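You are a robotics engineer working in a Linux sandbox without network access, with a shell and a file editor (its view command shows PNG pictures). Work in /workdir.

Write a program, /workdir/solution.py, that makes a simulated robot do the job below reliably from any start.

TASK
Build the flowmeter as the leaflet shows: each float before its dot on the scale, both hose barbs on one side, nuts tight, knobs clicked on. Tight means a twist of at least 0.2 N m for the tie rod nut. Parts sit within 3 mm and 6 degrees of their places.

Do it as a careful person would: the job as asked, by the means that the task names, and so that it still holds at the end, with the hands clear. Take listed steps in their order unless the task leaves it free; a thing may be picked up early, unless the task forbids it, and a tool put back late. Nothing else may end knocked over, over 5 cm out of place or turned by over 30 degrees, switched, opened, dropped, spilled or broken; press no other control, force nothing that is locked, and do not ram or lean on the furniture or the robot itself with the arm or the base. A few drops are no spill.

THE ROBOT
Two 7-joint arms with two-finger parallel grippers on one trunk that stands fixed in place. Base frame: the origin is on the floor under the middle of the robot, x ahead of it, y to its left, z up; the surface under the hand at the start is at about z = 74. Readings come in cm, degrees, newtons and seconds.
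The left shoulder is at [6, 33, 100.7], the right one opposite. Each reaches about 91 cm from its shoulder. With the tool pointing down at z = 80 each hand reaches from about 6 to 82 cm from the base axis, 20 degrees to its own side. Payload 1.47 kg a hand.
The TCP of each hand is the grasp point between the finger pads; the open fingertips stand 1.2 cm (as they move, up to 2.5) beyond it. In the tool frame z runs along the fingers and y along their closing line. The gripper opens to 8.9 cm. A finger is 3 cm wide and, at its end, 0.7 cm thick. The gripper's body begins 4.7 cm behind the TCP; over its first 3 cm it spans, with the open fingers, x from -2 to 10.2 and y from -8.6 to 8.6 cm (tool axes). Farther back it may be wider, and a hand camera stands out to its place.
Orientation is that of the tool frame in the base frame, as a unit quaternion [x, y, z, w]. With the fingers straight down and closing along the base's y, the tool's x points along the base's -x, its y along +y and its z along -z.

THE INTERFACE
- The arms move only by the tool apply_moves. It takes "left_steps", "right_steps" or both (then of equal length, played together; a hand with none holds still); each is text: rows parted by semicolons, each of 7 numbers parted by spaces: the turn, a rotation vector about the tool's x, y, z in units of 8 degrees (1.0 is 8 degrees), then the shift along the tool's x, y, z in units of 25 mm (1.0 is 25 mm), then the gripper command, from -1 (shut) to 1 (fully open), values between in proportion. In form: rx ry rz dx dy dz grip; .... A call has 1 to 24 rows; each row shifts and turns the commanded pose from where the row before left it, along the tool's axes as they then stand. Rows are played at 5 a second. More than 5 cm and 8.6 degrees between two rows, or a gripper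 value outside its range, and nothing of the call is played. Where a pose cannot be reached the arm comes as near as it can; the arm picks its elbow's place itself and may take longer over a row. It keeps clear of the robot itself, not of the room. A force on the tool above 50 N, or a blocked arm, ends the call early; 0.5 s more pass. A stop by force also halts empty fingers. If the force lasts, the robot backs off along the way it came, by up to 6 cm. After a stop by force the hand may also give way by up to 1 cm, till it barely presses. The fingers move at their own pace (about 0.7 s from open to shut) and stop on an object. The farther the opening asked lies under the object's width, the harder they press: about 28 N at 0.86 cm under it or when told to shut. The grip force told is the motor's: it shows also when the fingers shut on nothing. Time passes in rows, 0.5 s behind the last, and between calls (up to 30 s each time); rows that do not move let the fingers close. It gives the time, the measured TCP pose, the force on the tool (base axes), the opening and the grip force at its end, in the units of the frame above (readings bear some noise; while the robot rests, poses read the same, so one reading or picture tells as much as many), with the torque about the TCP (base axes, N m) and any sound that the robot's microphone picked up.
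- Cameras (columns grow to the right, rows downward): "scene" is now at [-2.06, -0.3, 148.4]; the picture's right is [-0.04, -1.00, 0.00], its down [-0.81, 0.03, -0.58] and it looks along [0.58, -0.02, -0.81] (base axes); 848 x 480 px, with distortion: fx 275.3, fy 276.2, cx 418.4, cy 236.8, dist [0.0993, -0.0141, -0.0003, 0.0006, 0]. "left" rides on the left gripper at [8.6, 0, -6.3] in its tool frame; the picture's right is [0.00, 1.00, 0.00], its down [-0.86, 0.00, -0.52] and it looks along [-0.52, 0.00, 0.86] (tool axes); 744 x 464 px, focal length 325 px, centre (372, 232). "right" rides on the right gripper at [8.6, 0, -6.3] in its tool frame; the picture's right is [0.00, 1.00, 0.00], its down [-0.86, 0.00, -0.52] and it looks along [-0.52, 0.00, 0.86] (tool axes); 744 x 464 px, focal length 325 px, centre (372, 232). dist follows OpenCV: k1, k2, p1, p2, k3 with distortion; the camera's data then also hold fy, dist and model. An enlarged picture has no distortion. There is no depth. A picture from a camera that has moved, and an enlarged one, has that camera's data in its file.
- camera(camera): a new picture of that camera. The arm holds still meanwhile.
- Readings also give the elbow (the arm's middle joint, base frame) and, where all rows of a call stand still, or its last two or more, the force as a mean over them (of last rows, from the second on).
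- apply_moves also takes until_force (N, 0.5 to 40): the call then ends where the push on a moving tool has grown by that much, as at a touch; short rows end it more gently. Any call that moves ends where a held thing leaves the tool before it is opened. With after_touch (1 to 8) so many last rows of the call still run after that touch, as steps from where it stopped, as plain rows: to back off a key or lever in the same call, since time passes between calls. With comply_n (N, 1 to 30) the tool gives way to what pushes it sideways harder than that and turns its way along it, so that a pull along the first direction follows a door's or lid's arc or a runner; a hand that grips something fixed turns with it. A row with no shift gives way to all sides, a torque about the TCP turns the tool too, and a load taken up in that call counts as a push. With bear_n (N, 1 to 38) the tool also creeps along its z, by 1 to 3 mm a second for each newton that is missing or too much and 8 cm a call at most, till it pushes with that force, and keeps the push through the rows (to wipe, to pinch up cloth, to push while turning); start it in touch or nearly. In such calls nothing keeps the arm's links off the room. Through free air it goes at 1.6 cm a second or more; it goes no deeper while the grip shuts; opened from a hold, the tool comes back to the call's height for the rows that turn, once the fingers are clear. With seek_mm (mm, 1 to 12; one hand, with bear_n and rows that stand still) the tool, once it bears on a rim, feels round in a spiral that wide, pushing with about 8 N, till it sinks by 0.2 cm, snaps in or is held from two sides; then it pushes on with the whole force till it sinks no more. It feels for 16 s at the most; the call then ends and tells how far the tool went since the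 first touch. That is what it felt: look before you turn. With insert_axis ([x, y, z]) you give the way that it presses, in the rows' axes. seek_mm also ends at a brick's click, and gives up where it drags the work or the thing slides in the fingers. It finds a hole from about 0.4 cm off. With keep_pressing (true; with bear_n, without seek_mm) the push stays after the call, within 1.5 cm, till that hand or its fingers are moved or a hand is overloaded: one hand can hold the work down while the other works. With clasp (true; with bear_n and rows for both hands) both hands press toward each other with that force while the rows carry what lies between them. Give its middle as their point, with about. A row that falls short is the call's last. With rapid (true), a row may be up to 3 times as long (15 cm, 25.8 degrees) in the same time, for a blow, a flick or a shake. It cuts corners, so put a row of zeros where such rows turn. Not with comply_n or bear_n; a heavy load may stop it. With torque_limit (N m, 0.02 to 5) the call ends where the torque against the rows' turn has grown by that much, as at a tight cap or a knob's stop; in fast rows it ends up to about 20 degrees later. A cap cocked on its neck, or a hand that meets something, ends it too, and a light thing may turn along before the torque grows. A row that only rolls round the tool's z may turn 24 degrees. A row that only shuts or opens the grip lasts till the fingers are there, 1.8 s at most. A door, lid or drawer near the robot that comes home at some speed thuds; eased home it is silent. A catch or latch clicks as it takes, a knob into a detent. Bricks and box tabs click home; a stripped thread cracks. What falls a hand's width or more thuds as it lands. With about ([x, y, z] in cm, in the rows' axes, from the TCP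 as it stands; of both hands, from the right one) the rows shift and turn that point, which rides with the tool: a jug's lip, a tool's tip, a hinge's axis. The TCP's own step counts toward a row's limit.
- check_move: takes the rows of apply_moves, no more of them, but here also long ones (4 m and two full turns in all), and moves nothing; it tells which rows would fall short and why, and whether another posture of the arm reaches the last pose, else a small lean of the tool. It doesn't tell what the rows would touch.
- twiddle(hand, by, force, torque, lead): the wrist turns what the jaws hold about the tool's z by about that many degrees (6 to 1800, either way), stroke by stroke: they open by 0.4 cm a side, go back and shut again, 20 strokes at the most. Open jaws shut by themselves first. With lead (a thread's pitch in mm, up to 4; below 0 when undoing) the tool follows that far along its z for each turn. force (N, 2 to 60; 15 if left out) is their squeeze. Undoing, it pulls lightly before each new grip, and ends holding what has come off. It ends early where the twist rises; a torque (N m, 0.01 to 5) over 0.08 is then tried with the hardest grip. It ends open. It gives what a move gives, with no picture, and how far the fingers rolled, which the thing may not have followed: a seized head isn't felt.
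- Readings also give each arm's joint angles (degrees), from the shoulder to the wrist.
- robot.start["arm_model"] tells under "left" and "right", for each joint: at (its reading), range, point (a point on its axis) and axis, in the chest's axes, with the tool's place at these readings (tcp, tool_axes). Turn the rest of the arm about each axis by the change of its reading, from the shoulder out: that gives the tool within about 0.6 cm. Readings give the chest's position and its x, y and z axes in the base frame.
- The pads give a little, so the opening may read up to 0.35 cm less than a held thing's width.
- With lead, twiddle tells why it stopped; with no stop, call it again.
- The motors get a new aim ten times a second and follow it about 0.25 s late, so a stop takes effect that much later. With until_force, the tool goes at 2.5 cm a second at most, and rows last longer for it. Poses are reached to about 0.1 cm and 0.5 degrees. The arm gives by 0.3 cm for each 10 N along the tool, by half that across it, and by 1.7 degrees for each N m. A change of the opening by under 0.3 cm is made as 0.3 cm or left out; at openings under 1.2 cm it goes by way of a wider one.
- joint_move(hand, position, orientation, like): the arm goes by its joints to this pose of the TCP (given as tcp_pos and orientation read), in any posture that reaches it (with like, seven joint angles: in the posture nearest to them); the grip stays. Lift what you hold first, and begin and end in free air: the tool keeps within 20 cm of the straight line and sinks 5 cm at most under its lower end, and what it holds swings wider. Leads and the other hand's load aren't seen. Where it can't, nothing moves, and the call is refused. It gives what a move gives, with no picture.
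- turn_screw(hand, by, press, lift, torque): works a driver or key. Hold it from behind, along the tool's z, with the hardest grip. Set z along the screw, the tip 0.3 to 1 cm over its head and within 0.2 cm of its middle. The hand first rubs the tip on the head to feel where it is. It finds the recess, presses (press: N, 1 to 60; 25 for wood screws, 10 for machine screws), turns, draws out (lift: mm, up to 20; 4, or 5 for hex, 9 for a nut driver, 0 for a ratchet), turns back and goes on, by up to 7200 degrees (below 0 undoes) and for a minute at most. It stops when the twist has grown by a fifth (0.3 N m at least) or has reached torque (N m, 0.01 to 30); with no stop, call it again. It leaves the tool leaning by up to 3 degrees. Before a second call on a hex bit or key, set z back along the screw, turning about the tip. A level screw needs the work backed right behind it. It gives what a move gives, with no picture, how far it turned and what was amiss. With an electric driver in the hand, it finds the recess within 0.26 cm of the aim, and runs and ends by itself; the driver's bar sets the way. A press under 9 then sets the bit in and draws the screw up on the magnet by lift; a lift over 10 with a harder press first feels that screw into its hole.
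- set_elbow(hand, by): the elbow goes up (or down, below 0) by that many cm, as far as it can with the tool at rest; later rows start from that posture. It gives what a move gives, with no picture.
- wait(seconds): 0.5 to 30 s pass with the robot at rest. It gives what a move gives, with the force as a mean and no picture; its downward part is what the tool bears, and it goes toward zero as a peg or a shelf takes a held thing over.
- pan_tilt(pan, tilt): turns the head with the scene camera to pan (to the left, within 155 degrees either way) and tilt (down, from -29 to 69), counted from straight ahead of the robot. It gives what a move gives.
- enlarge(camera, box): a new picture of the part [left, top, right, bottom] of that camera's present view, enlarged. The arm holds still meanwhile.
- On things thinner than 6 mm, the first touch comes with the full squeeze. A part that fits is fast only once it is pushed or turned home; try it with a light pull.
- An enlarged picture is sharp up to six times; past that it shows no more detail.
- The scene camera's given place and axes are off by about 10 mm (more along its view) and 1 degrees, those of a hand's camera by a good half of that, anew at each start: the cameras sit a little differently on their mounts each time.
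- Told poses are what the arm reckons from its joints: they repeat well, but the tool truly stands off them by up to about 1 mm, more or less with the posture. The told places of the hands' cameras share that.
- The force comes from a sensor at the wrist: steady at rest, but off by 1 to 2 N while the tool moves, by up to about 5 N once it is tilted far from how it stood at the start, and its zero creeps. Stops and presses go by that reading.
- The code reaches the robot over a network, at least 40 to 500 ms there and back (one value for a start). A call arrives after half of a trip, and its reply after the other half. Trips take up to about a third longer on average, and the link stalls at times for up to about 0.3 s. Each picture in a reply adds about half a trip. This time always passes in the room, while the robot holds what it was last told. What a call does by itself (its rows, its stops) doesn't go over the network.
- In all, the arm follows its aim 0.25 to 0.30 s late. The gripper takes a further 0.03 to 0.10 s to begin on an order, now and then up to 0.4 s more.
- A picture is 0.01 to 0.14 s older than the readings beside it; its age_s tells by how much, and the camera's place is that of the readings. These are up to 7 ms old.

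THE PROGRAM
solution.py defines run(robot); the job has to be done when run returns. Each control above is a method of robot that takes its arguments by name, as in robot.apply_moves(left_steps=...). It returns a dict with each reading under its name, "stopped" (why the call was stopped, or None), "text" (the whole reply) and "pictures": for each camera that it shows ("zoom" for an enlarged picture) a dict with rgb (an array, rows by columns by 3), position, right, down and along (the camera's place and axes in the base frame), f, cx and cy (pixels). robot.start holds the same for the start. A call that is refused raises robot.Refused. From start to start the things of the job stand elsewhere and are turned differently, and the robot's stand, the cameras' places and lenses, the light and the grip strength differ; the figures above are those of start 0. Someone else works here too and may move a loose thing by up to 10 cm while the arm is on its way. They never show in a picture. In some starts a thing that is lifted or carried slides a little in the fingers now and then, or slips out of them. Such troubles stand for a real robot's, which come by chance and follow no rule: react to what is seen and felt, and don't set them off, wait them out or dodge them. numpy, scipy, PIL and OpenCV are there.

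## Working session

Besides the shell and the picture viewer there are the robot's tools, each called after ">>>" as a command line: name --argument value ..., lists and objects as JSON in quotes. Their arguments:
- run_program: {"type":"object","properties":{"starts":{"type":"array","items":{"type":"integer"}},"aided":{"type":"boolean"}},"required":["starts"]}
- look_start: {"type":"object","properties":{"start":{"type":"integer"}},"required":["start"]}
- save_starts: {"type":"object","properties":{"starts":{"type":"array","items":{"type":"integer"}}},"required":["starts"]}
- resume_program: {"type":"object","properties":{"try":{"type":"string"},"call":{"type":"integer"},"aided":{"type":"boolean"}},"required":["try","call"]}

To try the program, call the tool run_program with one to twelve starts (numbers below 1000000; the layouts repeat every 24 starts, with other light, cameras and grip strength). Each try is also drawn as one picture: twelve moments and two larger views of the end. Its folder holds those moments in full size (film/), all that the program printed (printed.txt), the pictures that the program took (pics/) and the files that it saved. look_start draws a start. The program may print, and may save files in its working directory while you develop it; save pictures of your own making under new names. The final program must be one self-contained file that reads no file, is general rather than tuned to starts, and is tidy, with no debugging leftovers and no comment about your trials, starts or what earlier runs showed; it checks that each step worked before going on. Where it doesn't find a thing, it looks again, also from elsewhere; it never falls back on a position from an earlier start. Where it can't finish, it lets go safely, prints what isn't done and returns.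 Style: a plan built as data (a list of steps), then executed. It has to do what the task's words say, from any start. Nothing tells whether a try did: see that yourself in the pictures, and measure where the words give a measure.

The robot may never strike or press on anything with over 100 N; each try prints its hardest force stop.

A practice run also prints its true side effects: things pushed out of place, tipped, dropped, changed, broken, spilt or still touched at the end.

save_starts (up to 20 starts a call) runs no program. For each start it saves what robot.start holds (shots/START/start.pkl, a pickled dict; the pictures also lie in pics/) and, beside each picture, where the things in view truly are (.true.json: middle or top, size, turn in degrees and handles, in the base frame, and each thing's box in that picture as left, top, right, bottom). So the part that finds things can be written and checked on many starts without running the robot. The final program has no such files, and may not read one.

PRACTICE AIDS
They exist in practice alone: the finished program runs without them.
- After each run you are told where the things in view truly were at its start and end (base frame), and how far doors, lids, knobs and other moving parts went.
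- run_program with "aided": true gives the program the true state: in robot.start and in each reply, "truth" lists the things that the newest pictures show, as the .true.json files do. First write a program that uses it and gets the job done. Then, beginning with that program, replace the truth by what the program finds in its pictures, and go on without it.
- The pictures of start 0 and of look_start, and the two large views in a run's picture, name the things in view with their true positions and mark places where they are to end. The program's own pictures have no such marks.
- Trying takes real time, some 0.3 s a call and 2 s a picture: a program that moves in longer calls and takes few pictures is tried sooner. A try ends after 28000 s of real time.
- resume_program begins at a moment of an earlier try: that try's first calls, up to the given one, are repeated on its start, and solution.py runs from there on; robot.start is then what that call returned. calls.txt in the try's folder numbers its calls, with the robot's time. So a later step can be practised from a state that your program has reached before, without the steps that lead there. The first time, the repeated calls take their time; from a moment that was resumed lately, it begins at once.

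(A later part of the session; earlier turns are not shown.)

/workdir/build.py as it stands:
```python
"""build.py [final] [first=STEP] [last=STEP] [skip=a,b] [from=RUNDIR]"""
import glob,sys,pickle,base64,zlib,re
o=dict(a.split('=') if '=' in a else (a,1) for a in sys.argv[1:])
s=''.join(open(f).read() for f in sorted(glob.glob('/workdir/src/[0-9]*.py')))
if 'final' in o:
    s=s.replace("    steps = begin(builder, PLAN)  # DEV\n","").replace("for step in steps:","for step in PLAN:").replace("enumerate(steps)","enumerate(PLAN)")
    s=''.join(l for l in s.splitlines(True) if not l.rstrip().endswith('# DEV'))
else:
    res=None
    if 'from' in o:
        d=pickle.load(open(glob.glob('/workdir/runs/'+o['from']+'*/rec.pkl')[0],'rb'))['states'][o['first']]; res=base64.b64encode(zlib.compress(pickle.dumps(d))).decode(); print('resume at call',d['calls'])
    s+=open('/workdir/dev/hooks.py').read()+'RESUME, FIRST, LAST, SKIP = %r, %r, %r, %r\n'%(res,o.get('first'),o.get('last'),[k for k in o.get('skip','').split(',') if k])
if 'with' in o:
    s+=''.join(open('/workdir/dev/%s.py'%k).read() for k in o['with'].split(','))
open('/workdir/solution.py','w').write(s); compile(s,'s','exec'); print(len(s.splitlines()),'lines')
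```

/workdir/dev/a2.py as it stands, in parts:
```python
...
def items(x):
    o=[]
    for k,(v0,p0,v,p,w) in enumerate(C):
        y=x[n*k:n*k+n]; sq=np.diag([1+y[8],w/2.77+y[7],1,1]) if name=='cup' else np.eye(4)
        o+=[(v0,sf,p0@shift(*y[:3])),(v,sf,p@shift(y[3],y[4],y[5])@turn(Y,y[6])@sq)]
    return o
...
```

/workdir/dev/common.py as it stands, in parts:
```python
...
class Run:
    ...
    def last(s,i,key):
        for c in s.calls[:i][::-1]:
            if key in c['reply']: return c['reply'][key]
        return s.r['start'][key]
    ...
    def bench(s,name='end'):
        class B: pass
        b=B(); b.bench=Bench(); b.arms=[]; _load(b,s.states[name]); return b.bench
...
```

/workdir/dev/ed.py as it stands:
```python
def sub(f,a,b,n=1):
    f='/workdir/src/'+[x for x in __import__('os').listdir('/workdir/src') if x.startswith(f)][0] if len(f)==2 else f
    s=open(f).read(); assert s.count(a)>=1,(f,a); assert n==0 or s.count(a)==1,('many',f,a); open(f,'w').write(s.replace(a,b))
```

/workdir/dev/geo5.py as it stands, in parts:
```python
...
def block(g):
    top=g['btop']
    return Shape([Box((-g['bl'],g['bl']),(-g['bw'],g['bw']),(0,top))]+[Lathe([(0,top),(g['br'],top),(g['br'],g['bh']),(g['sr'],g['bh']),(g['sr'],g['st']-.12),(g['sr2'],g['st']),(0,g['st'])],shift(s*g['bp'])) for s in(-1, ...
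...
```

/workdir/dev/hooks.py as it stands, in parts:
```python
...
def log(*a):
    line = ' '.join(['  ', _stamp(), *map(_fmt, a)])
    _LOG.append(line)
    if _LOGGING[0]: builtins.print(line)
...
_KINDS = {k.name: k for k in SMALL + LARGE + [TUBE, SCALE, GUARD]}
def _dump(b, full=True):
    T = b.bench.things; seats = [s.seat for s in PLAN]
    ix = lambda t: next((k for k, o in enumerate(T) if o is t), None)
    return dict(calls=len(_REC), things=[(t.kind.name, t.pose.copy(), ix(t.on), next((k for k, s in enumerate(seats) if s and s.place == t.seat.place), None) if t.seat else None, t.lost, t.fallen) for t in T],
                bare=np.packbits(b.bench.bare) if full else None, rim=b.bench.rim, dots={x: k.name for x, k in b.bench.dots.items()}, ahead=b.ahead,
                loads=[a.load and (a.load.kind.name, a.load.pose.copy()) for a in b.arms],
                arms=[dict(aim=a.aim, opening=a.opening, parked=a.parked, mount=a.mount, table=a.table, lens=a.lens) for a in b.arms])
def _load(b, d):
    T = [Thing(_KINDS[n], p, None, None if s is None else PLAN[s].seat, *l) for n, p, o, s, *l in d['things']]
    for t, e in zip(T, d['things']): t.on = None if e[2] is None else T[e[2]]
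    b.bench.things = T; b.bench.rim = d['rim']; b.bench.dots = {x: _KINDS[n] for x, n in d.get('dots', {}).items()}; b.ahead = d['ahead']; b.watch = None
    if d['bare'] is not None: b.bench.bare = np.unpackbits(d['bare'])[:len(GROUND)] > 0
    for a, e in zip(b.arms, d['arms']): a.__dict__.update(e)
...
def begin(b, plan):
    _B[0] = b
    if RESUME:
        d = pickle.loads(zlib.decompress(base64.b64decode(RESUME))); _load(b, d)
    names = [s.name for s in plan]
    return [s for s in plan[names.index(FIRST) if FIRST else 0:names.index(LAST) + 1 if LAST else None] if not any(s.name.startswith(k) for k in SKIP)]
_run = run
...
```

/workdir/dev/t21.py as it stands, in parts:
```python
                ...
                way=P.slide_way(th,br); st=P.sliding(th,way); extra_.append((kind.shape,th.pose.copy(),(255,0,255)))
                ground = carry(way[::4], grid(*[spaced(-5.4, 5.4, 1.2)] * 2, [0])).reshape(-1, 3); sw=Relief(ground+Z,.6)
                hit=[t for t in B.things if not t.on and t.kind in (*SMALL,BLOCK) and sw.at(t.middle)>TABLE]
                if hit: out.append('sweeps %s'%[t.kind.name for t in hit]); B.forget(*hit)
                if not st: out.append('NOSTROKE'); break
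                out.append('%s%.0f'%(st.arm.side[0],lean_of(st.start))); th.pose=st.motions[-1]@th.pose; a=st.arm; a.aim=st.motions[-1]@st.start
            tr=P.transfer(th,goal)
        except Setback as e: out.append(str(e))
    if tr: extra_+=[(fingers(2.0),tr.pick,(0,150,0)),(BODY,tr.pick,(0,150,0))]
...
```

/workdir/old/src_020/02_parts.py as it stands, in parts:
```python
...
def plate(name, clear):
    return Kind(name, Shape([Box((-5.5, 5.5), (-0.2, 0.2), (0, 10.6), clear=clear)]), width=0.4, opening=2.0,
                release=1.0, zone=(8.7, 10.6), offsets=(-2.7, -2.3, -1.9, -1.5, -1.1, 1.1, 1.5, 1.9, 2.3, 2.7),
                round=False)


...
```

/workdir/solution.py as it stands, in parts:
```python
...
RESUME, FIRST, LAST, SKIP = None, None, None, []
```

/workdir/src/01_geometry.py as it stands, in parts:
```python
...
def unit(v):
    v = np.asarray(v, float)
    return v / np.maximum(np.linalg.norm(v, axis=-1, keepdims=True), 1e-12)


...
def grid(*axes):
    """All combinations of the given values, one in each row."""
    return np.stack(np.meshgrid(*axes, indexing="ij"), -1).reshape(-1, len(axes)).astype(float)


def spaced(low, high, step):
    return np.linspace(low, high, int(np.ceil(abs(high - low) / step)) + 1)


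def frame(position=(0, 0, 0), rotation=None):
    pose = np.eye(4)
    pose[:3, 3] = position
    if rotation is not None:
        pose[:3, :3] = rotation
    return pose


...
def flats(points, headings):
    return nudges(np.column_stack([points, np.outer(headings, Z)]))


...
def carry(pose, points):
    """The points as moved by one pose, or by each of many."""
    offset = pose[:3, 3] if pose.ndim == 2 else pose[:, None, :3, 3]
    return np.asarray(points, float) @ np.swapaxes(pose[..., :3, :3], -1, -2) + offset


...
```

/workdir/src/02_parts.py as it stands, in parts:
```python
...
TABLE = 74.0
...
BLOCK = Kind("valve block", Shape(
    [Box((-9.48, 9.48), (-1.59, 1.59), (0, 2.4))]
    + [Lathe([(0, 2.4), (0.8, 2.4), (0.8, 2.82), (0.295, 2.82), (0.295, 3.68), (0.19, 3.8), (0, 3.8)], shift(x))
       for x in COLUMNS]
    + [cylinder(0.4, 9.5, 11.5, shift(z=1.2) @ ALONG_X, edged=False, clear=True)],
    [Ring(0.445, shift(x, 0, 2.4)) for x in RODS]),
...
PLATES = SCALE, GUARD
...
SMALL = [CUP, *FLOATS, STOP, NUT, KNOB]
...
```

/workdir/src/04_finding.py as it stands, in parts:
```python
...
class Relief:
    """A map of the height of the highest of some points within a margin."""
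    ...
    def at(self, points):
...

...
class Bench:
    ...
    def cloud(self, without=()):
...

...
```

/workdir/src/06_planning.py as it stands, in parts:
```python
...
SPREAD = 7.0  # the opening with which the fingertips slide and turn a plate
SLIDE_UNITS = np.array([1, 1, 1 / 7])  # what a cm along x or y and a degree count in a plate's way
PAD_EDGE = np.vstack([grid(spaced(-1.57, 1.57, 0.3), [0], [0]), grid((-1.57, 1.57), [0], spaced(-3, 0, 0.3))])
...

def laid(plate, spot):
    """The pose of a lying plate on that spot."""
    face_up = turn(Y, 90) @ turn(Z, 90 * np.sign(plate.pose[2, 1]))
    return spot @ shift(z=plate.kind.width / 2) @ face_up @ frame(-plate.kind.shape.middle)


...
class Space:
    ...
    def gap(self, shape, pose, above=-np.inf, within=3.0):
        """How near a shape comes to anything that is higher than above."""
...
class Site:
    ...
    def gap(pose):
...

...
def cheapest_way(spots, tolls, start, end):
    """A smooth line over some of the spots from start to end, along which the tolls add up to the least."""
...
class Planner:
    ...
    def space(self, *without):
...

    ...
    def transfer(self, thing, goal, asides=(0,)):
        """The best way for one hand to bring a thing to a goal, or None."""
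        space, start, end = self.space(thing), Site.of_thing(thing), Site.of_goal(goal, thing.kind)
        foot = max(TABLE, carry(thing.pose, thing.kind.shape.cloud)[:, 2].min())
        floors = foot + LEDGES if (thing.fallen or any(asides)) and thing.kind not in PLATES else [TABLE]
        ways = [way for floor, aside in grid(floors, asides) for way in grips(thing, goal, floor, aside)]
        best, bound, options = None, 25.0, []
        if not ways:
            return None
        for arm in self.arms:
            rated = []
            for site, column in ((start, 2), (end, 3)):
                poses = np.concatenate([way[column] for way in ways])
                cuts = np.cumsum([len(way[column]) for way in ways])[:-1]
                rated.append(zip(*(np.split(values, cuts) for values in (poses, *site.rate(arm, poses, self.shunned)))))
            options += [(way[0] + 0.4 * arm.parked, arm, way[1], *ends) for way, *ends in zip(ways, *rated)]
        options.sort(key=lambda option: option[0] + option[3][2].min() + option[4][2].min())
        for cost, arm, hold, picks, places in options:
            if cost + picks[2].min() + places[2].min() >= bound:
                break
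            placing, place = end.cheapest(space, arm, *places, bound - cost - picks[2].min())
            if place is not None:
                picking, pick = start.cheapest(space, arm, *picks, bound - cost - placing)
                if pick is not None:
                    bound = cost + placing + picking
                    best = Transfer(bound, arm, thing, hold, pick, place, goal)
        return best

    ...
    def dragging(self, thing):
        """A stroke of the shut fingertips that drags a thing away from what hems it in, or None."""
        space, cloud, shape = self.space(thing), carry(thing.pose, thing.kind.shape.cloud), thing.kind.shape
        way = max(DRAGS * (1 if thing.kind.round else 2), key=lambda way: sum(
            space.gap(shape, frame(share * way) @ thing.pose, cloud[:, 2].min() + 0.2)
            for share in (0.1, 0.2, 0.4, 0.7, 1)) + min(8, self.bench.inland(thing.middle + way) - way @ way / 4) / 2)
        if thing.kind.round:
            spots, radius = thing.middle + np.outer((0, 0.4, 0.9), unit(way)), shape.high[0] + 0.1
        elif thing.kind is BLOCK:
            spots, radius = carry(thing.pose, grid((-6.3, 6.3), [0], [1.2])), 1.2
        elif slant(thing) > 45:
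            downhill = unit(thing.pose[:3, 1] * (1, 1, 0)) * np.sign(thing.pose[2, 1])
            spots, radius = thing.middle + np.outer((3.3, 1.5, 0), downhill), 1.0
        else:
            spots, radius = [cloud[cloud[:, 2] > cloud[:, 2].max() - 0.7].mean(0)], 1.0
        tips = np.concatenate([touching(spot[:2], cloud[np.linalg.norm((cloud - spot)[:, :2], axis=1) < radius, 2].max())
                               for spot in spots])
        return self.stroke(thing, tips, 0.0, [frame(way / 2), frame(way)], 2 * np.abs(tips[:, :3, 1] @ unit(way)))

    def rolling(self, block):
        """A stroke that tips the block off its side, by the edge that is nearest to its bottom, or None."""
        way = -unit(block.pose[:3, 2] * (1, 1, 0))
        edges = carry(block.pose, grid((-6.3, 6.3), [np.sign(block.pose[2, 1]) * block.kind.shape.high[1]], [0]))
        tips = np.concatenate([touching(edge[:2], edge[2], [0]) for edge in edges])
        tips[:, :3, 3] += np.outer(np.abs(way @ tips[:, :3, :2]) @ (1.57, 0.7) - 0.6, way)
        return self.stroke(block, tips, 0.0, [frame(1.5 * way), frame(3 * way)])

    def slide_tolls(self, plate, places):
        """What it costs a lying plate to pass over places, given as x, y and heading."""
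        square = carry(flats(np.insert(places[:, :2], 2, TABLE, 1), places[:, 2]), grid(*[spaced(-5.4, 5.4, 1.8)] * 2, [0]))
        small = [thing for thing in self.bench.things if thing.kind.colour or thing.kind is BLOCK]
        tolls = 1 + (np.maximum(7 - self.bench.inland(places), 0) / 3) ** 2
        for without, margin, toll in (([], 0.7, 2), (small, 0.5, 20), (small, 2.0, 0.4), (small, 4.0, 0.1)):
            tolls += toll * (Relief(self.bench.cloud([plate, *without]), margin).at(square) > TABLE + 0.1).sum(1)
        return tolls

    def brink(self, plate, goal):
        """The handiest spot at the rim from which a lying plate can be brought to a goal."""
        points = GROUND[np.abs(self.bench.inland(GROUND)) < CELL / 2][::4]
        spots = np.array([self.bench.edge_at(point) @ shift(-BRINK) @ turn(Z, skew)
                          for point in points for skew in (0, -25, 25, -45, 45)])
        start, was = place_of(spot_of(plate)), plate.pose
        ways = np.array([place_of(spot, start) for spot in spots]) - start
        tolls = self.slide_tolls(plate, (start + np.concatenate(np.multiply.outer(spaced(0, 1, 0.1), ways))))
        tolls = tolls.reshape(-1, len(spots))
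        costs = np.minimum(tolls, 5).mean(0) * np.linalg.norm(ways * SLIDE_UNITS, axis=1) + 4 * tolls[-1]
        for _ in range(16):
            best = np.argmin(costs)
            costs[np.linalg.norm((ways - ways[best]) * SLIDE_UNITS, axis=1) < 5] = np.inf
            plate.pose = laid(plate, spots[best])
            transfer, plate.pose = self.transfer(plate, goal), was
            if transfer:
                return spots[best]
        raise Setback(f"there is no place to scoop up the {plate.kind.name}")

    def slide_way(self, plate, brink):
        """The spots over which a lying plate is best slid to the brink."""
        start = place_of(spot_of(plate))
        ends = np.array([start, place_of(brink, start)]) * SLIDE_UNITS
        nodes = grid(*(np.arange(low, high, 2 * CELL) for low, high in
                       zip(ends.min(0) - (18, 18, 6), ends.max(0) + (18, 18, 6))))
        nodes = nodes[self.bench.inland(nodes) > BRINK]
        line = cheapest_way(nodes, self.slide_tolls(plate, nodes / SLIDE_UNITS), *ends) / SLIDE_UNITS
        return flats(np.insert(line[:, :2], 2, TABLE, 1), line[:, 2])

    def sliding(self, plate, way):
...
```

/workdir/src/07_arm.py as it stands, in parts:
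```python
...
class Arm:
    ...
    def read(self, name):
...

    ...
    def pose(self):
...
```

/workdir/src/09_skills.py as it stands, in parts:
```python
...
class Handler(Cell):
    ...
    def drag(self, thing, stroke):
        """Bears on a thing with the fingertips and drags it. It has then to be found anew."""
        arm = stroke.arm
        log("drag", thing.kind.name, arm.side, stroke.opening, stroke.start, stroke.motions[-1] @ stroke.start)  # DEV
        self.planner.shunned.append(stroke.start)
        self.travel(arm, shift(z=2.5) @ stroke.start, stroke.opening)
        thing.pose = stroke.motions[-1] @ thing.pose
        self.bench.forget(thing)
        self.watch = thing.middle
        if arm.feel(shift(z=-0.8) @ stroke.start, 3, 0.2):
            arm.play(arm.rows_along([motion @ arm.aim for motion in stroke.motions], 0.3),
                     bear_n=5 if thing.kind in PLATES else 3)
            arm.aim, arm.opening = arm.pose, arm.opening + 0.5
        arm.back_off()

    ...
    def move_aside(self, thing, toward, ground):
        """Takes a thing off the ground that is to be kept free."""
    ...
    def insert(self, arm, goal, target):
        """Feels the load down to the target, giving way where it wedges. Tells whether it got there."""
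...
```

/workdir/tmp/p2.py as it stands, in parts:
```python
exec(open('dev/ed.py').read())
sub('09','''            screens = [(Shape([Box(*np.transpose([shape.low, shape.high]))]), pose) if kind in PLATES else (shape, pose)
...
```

View /workdir/tmp/a.png

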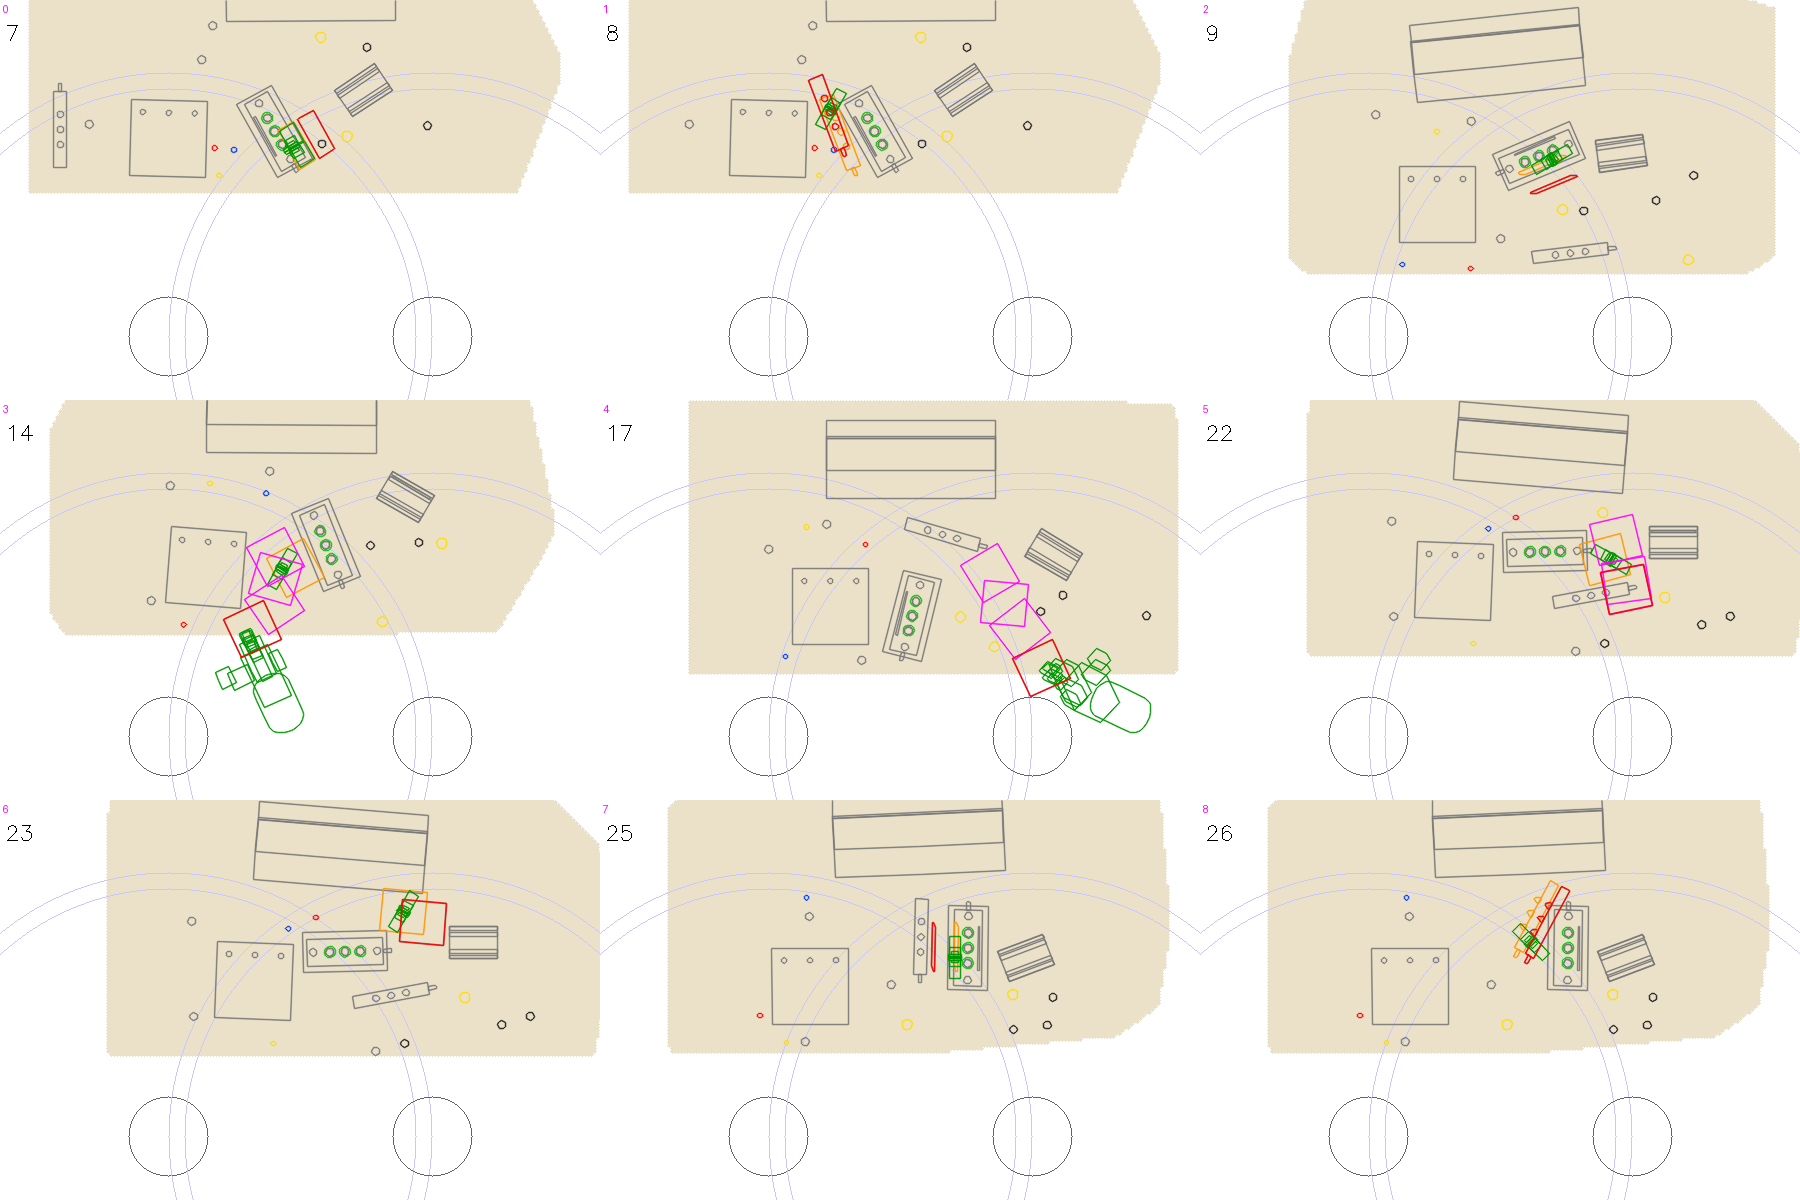

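```bash
cd /workdir; cat > /tmp/e.py <<'EOF'
exec(open('dev/ed.py').read())
sub('09','''            ground = carry(way[::4], grid(*[spaced(-5.4, 5.4, 1.2)] * 2, [0])).reshape(-1, 3)
            swept = Relief(ground + Z, 0.6)
            if things := [thing for thing in self.bench.things if not thing.on and thing.kind in (*SMALL, BLOCK)
                          and swept.at(thing.middle) > TABLE]:
                self.move_aside(things[0], plate.middle, ground)
                continue
''','''            ground = carry(way[::3], SQUARE).reshape(-1, 3)
            swept = Relief(carry(way[::3], 0.75 * SQUARE + Z).reshape(-1, 3), 0.9)
            if things := [thing for thing in self.bench.things if not thing.on and thing.kind in (*SMALL, BLOCK)
                          and swept.at(carry(thing.pose, thing.kind.shape.cloud)).max() > TABLE]:
                self.move_aside(things[0], plate.middle, ground)
                continue
''')
sub('09','bear_n=5 if thing.kind in PLATES else 3','bear_n=3 if thing.kind.round else 6')
sub('06','''        square = carry(flats(np.insert(places[:, :2], 2, TABLE, 1), places[:, 2]), grid(*[spaced(-5.4, 5.4, 1.8)] * 2, [0]))
''','''        square = carry(spots_at(places), SQUARE)
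''')
sub('06','''        line = cheapest_way(nodes, self.slide_tolls(plate, nodes / SLIDE_UNITS), *ends) / SLIDE_UNITS
        return flats(np.insert(line[:, :2], 2, TABLE, 1), line[:, 2])
''','''        return spots_at(cheapest_way(nodes, self.slide_tolls(plate, nodes / SLIDE_UNITS), *ends) / SLIDE_UNITS)
''')
sub('06','''def laid(plate, spot):''','''def spots_at(places):
    return flats(np.insert(places[:, :2], 2, TABLE, axis=1), places[:, 2])


def laid(plate, spot):''')
sub('06','''SLIDE_UNITS =''','''SQUARE = grid(*[spaced(-5.4, 5.4, 1.8)] * 2, [0])  # points under a lying plate
SLIDE_UNITS =''')
sub('06','''        for _ in range(16):
            best = np.argmin(costs)
''','''        for arm in self.arms:
            costs += 2 * np.maximum(30 - np.linalg.norm((spots[:, :3, 3] - arm.chain.shoulder)[:, :2], axis=1), 0)
        for _ in range(60):
            best = np.argmin(costs)
''')
sub('06','''            spots, radius = [cloud[cloud[:, 2] > cloud[:, 2].max() - 0.7].mean(0)], 1.0
''','''            spots, radius = cloud[cloud[:, 2] > cloud[:, 2].max() - 0.7].mean(0) + np.outer((0, 0.5), unit(way)), 1.0
''')
sub('06','''        way = -unit(block.pose[:3, 2] * (1, 1, 0))
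''','''        way = -unit(block.pose[:3, 2] * (1, 1, 0))
        if self.space(block).gap(block.kind.shape, frame(3.3 * way) @ block.pose, TABLE + 0.2) < 0.1:
            return None
''')
sub('dev/hooks.py',"    if d['bare'] is not None:","    b.bench.last = {_KINDS[n]: p for n, p in d.get('lasts', {}).items()}\n    if 'last' in d: b.bench.last[_KINDS[d['kind']]] = d['last']\n    if d['bare'] is not None:")
sub('dev/hooks.py',"ahead=b.ahead,\n","ahead=b.ahead, lasts={k.name: p for k, p in b.bench.last.items() if k.name in _KINDS},\n")
sub('dev/hooks.py',"_load(b, d)\n    names","_load(b, d)\n        if 'last' in d:\n            for a in b.arms: a.aim, a.opening, a.parked = a.pose, a.width, False\n    names")
sub('dev/hooks.py',"plan[names.index(FIRST) if FIRST","plan[names.index(FIRST.replace('after ', '')) if FIRST")
EOF
python /tmp/e.py; python build.py from=019_start111 "first=after scale plate" "last=scale plate"; cat > dev/last.sh <<'EOF'
cd /workdir; d=$(ls -d runs/* | tail -1); echo $d; cut -c1-${1:-220} $d/log.txt
EOF
```

```text
resume at call 162
2961 lines
```

>>> resume_program --try "019_start111" --call 172 --aided true

```text
start 111: the program ran to its end; ended at 1877 s after 377 calls; force stops 0; side effects: none; picture: runs/024_start111/film.png
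truly, at the start (base frame, cm): flowmeter base middle [35.4, -3.1, 82.2], turned 166.0 degrees; seal cup middle [29.8, -33.6, 75.1], turned -131.0 degrees; flow tube middle [45.0, 24.0, 80.7], turned -90.0 degrees; blue float middle [26.1, 28.7, 75.1], turned 9.0 degrees; float stop middle [59.7, 18.6, 74.9], turned -34.0 degrees; seal cup middle [24.2, -45.6, 75.1], turned -123.0 degrees; flow tube middle [45.0, 17.5, 80.7], turned -90.0 degrees; red float middle [54.7, 9.0, 75.1], turned -136.0 degrees; float stop middle [53.5, 33.0, 74.9], turned -86.0 degrees; seal cup middle [47.5, -14.9, 75.1], turned -89.0 degrees; flow tube middle [45.0, 11.0, 80.7], turned -90.0 degrees; gold float middle [59.2, 24.0, 75.1], turned 4.0 degrees; float stop middle [24.2, 10.0, 74.9], turned -22.0 degrees; scale plate middle [53.7, -40.0, 79.9], turned -120.0 degrees; tube guard middle [48.9, -37.1, 79.9], turned -120.0 degrees; valve block middle [56.3, -11.5, 75.9], turned -106.0 degrees
truly, at the end (base frame, cm): flowmeter base middle [35.4, -3.1, 82.2], turned 166.0 degrees; seal cup middle [35.9, -3.2, 77.3], turned 122.0 degrees; float stop middle [59.7, 18.6, 74.9], turned -34.0 degrees; red float middle [54.7, 9.0, 75.1], turned -136.0 degrees; float stop middle [53.5, 33.0, 74.9], turned -86.0 degrees; seal cup middle [39.7, -4.1, 77.3], turned -88.0 degrees; flow tube middle [39.6, -4.1, 81.9], turned 62.0 degrees; gold float middle [59.2, 24.0, 75.1], turned 4.0 degrees; float stop middle [24.2, 10.0, 74.9], turned -22.0 degrees; scale plate middle [23.0, -42.1, 74.2], turned -68.0 degrees; tube guard middle [36.6, -0.5, 81.5], turned 166.0 degrees; valve block middle [56.3, -11.5, 75.9], turned -106.0 degrees; tie rod nut middle [36.1, -15.0, 74.7], turned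 110.0 degrees; tie rod nut middle [29.0, -23.2, 74.7], turned -169.0 degrees; valve knob middle [41.2, -40.7, 74.9], turned -102.0 degrees; valve knob middle [36.2, -61.4, 74.9], turned 48.0 degrees
[33 566s] scale plate: no scale plate is to be found
[133 897s] scale plate: the right hand did not arrive: it fell short
[209 1182s] scale plate: the right hand did not arrive: it fell short
[238 1307s] scale plate: the right hand did not arrive: stopped in row 7 (right hand): the arm was blocked (arm near the robot's body); the commanded pose is now the measured one
[313 1612s] scale plate: no scale plate is to be found
[337 1704s] scale plate: the right hand did not arrive: stopped in row 7 (right hand): the arm was blocked (arm near the robot's body); the commanded pose is now the measured one
[352 1761s] scale plate: the right hand did not arrive: it fell short
[377 1877s] scale plate: the left hand did not arrive: it fell short
[377 1877s] scale plate: there is no free way for the hand
[377 1877s] scale plate: there is no free way for the hand
[377 1877s] scale plate: there is no free way for the hand
[377 1877s] scale plate: there is no free way for the hand
[377 1877s] Not done: look round, base within reach, seal cup 1, seal cup 2, seal cup 3, flow tube 1, flow tube 2, flow tube 3, float 1, float 2, float 3, float stop 1, float stop 2, float stop 3, tube guard, scale plate, valve block, nut 1, nut 2, knob 1, knob 2, knob 3, stand back
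[377 1877s] END cpu 525
```

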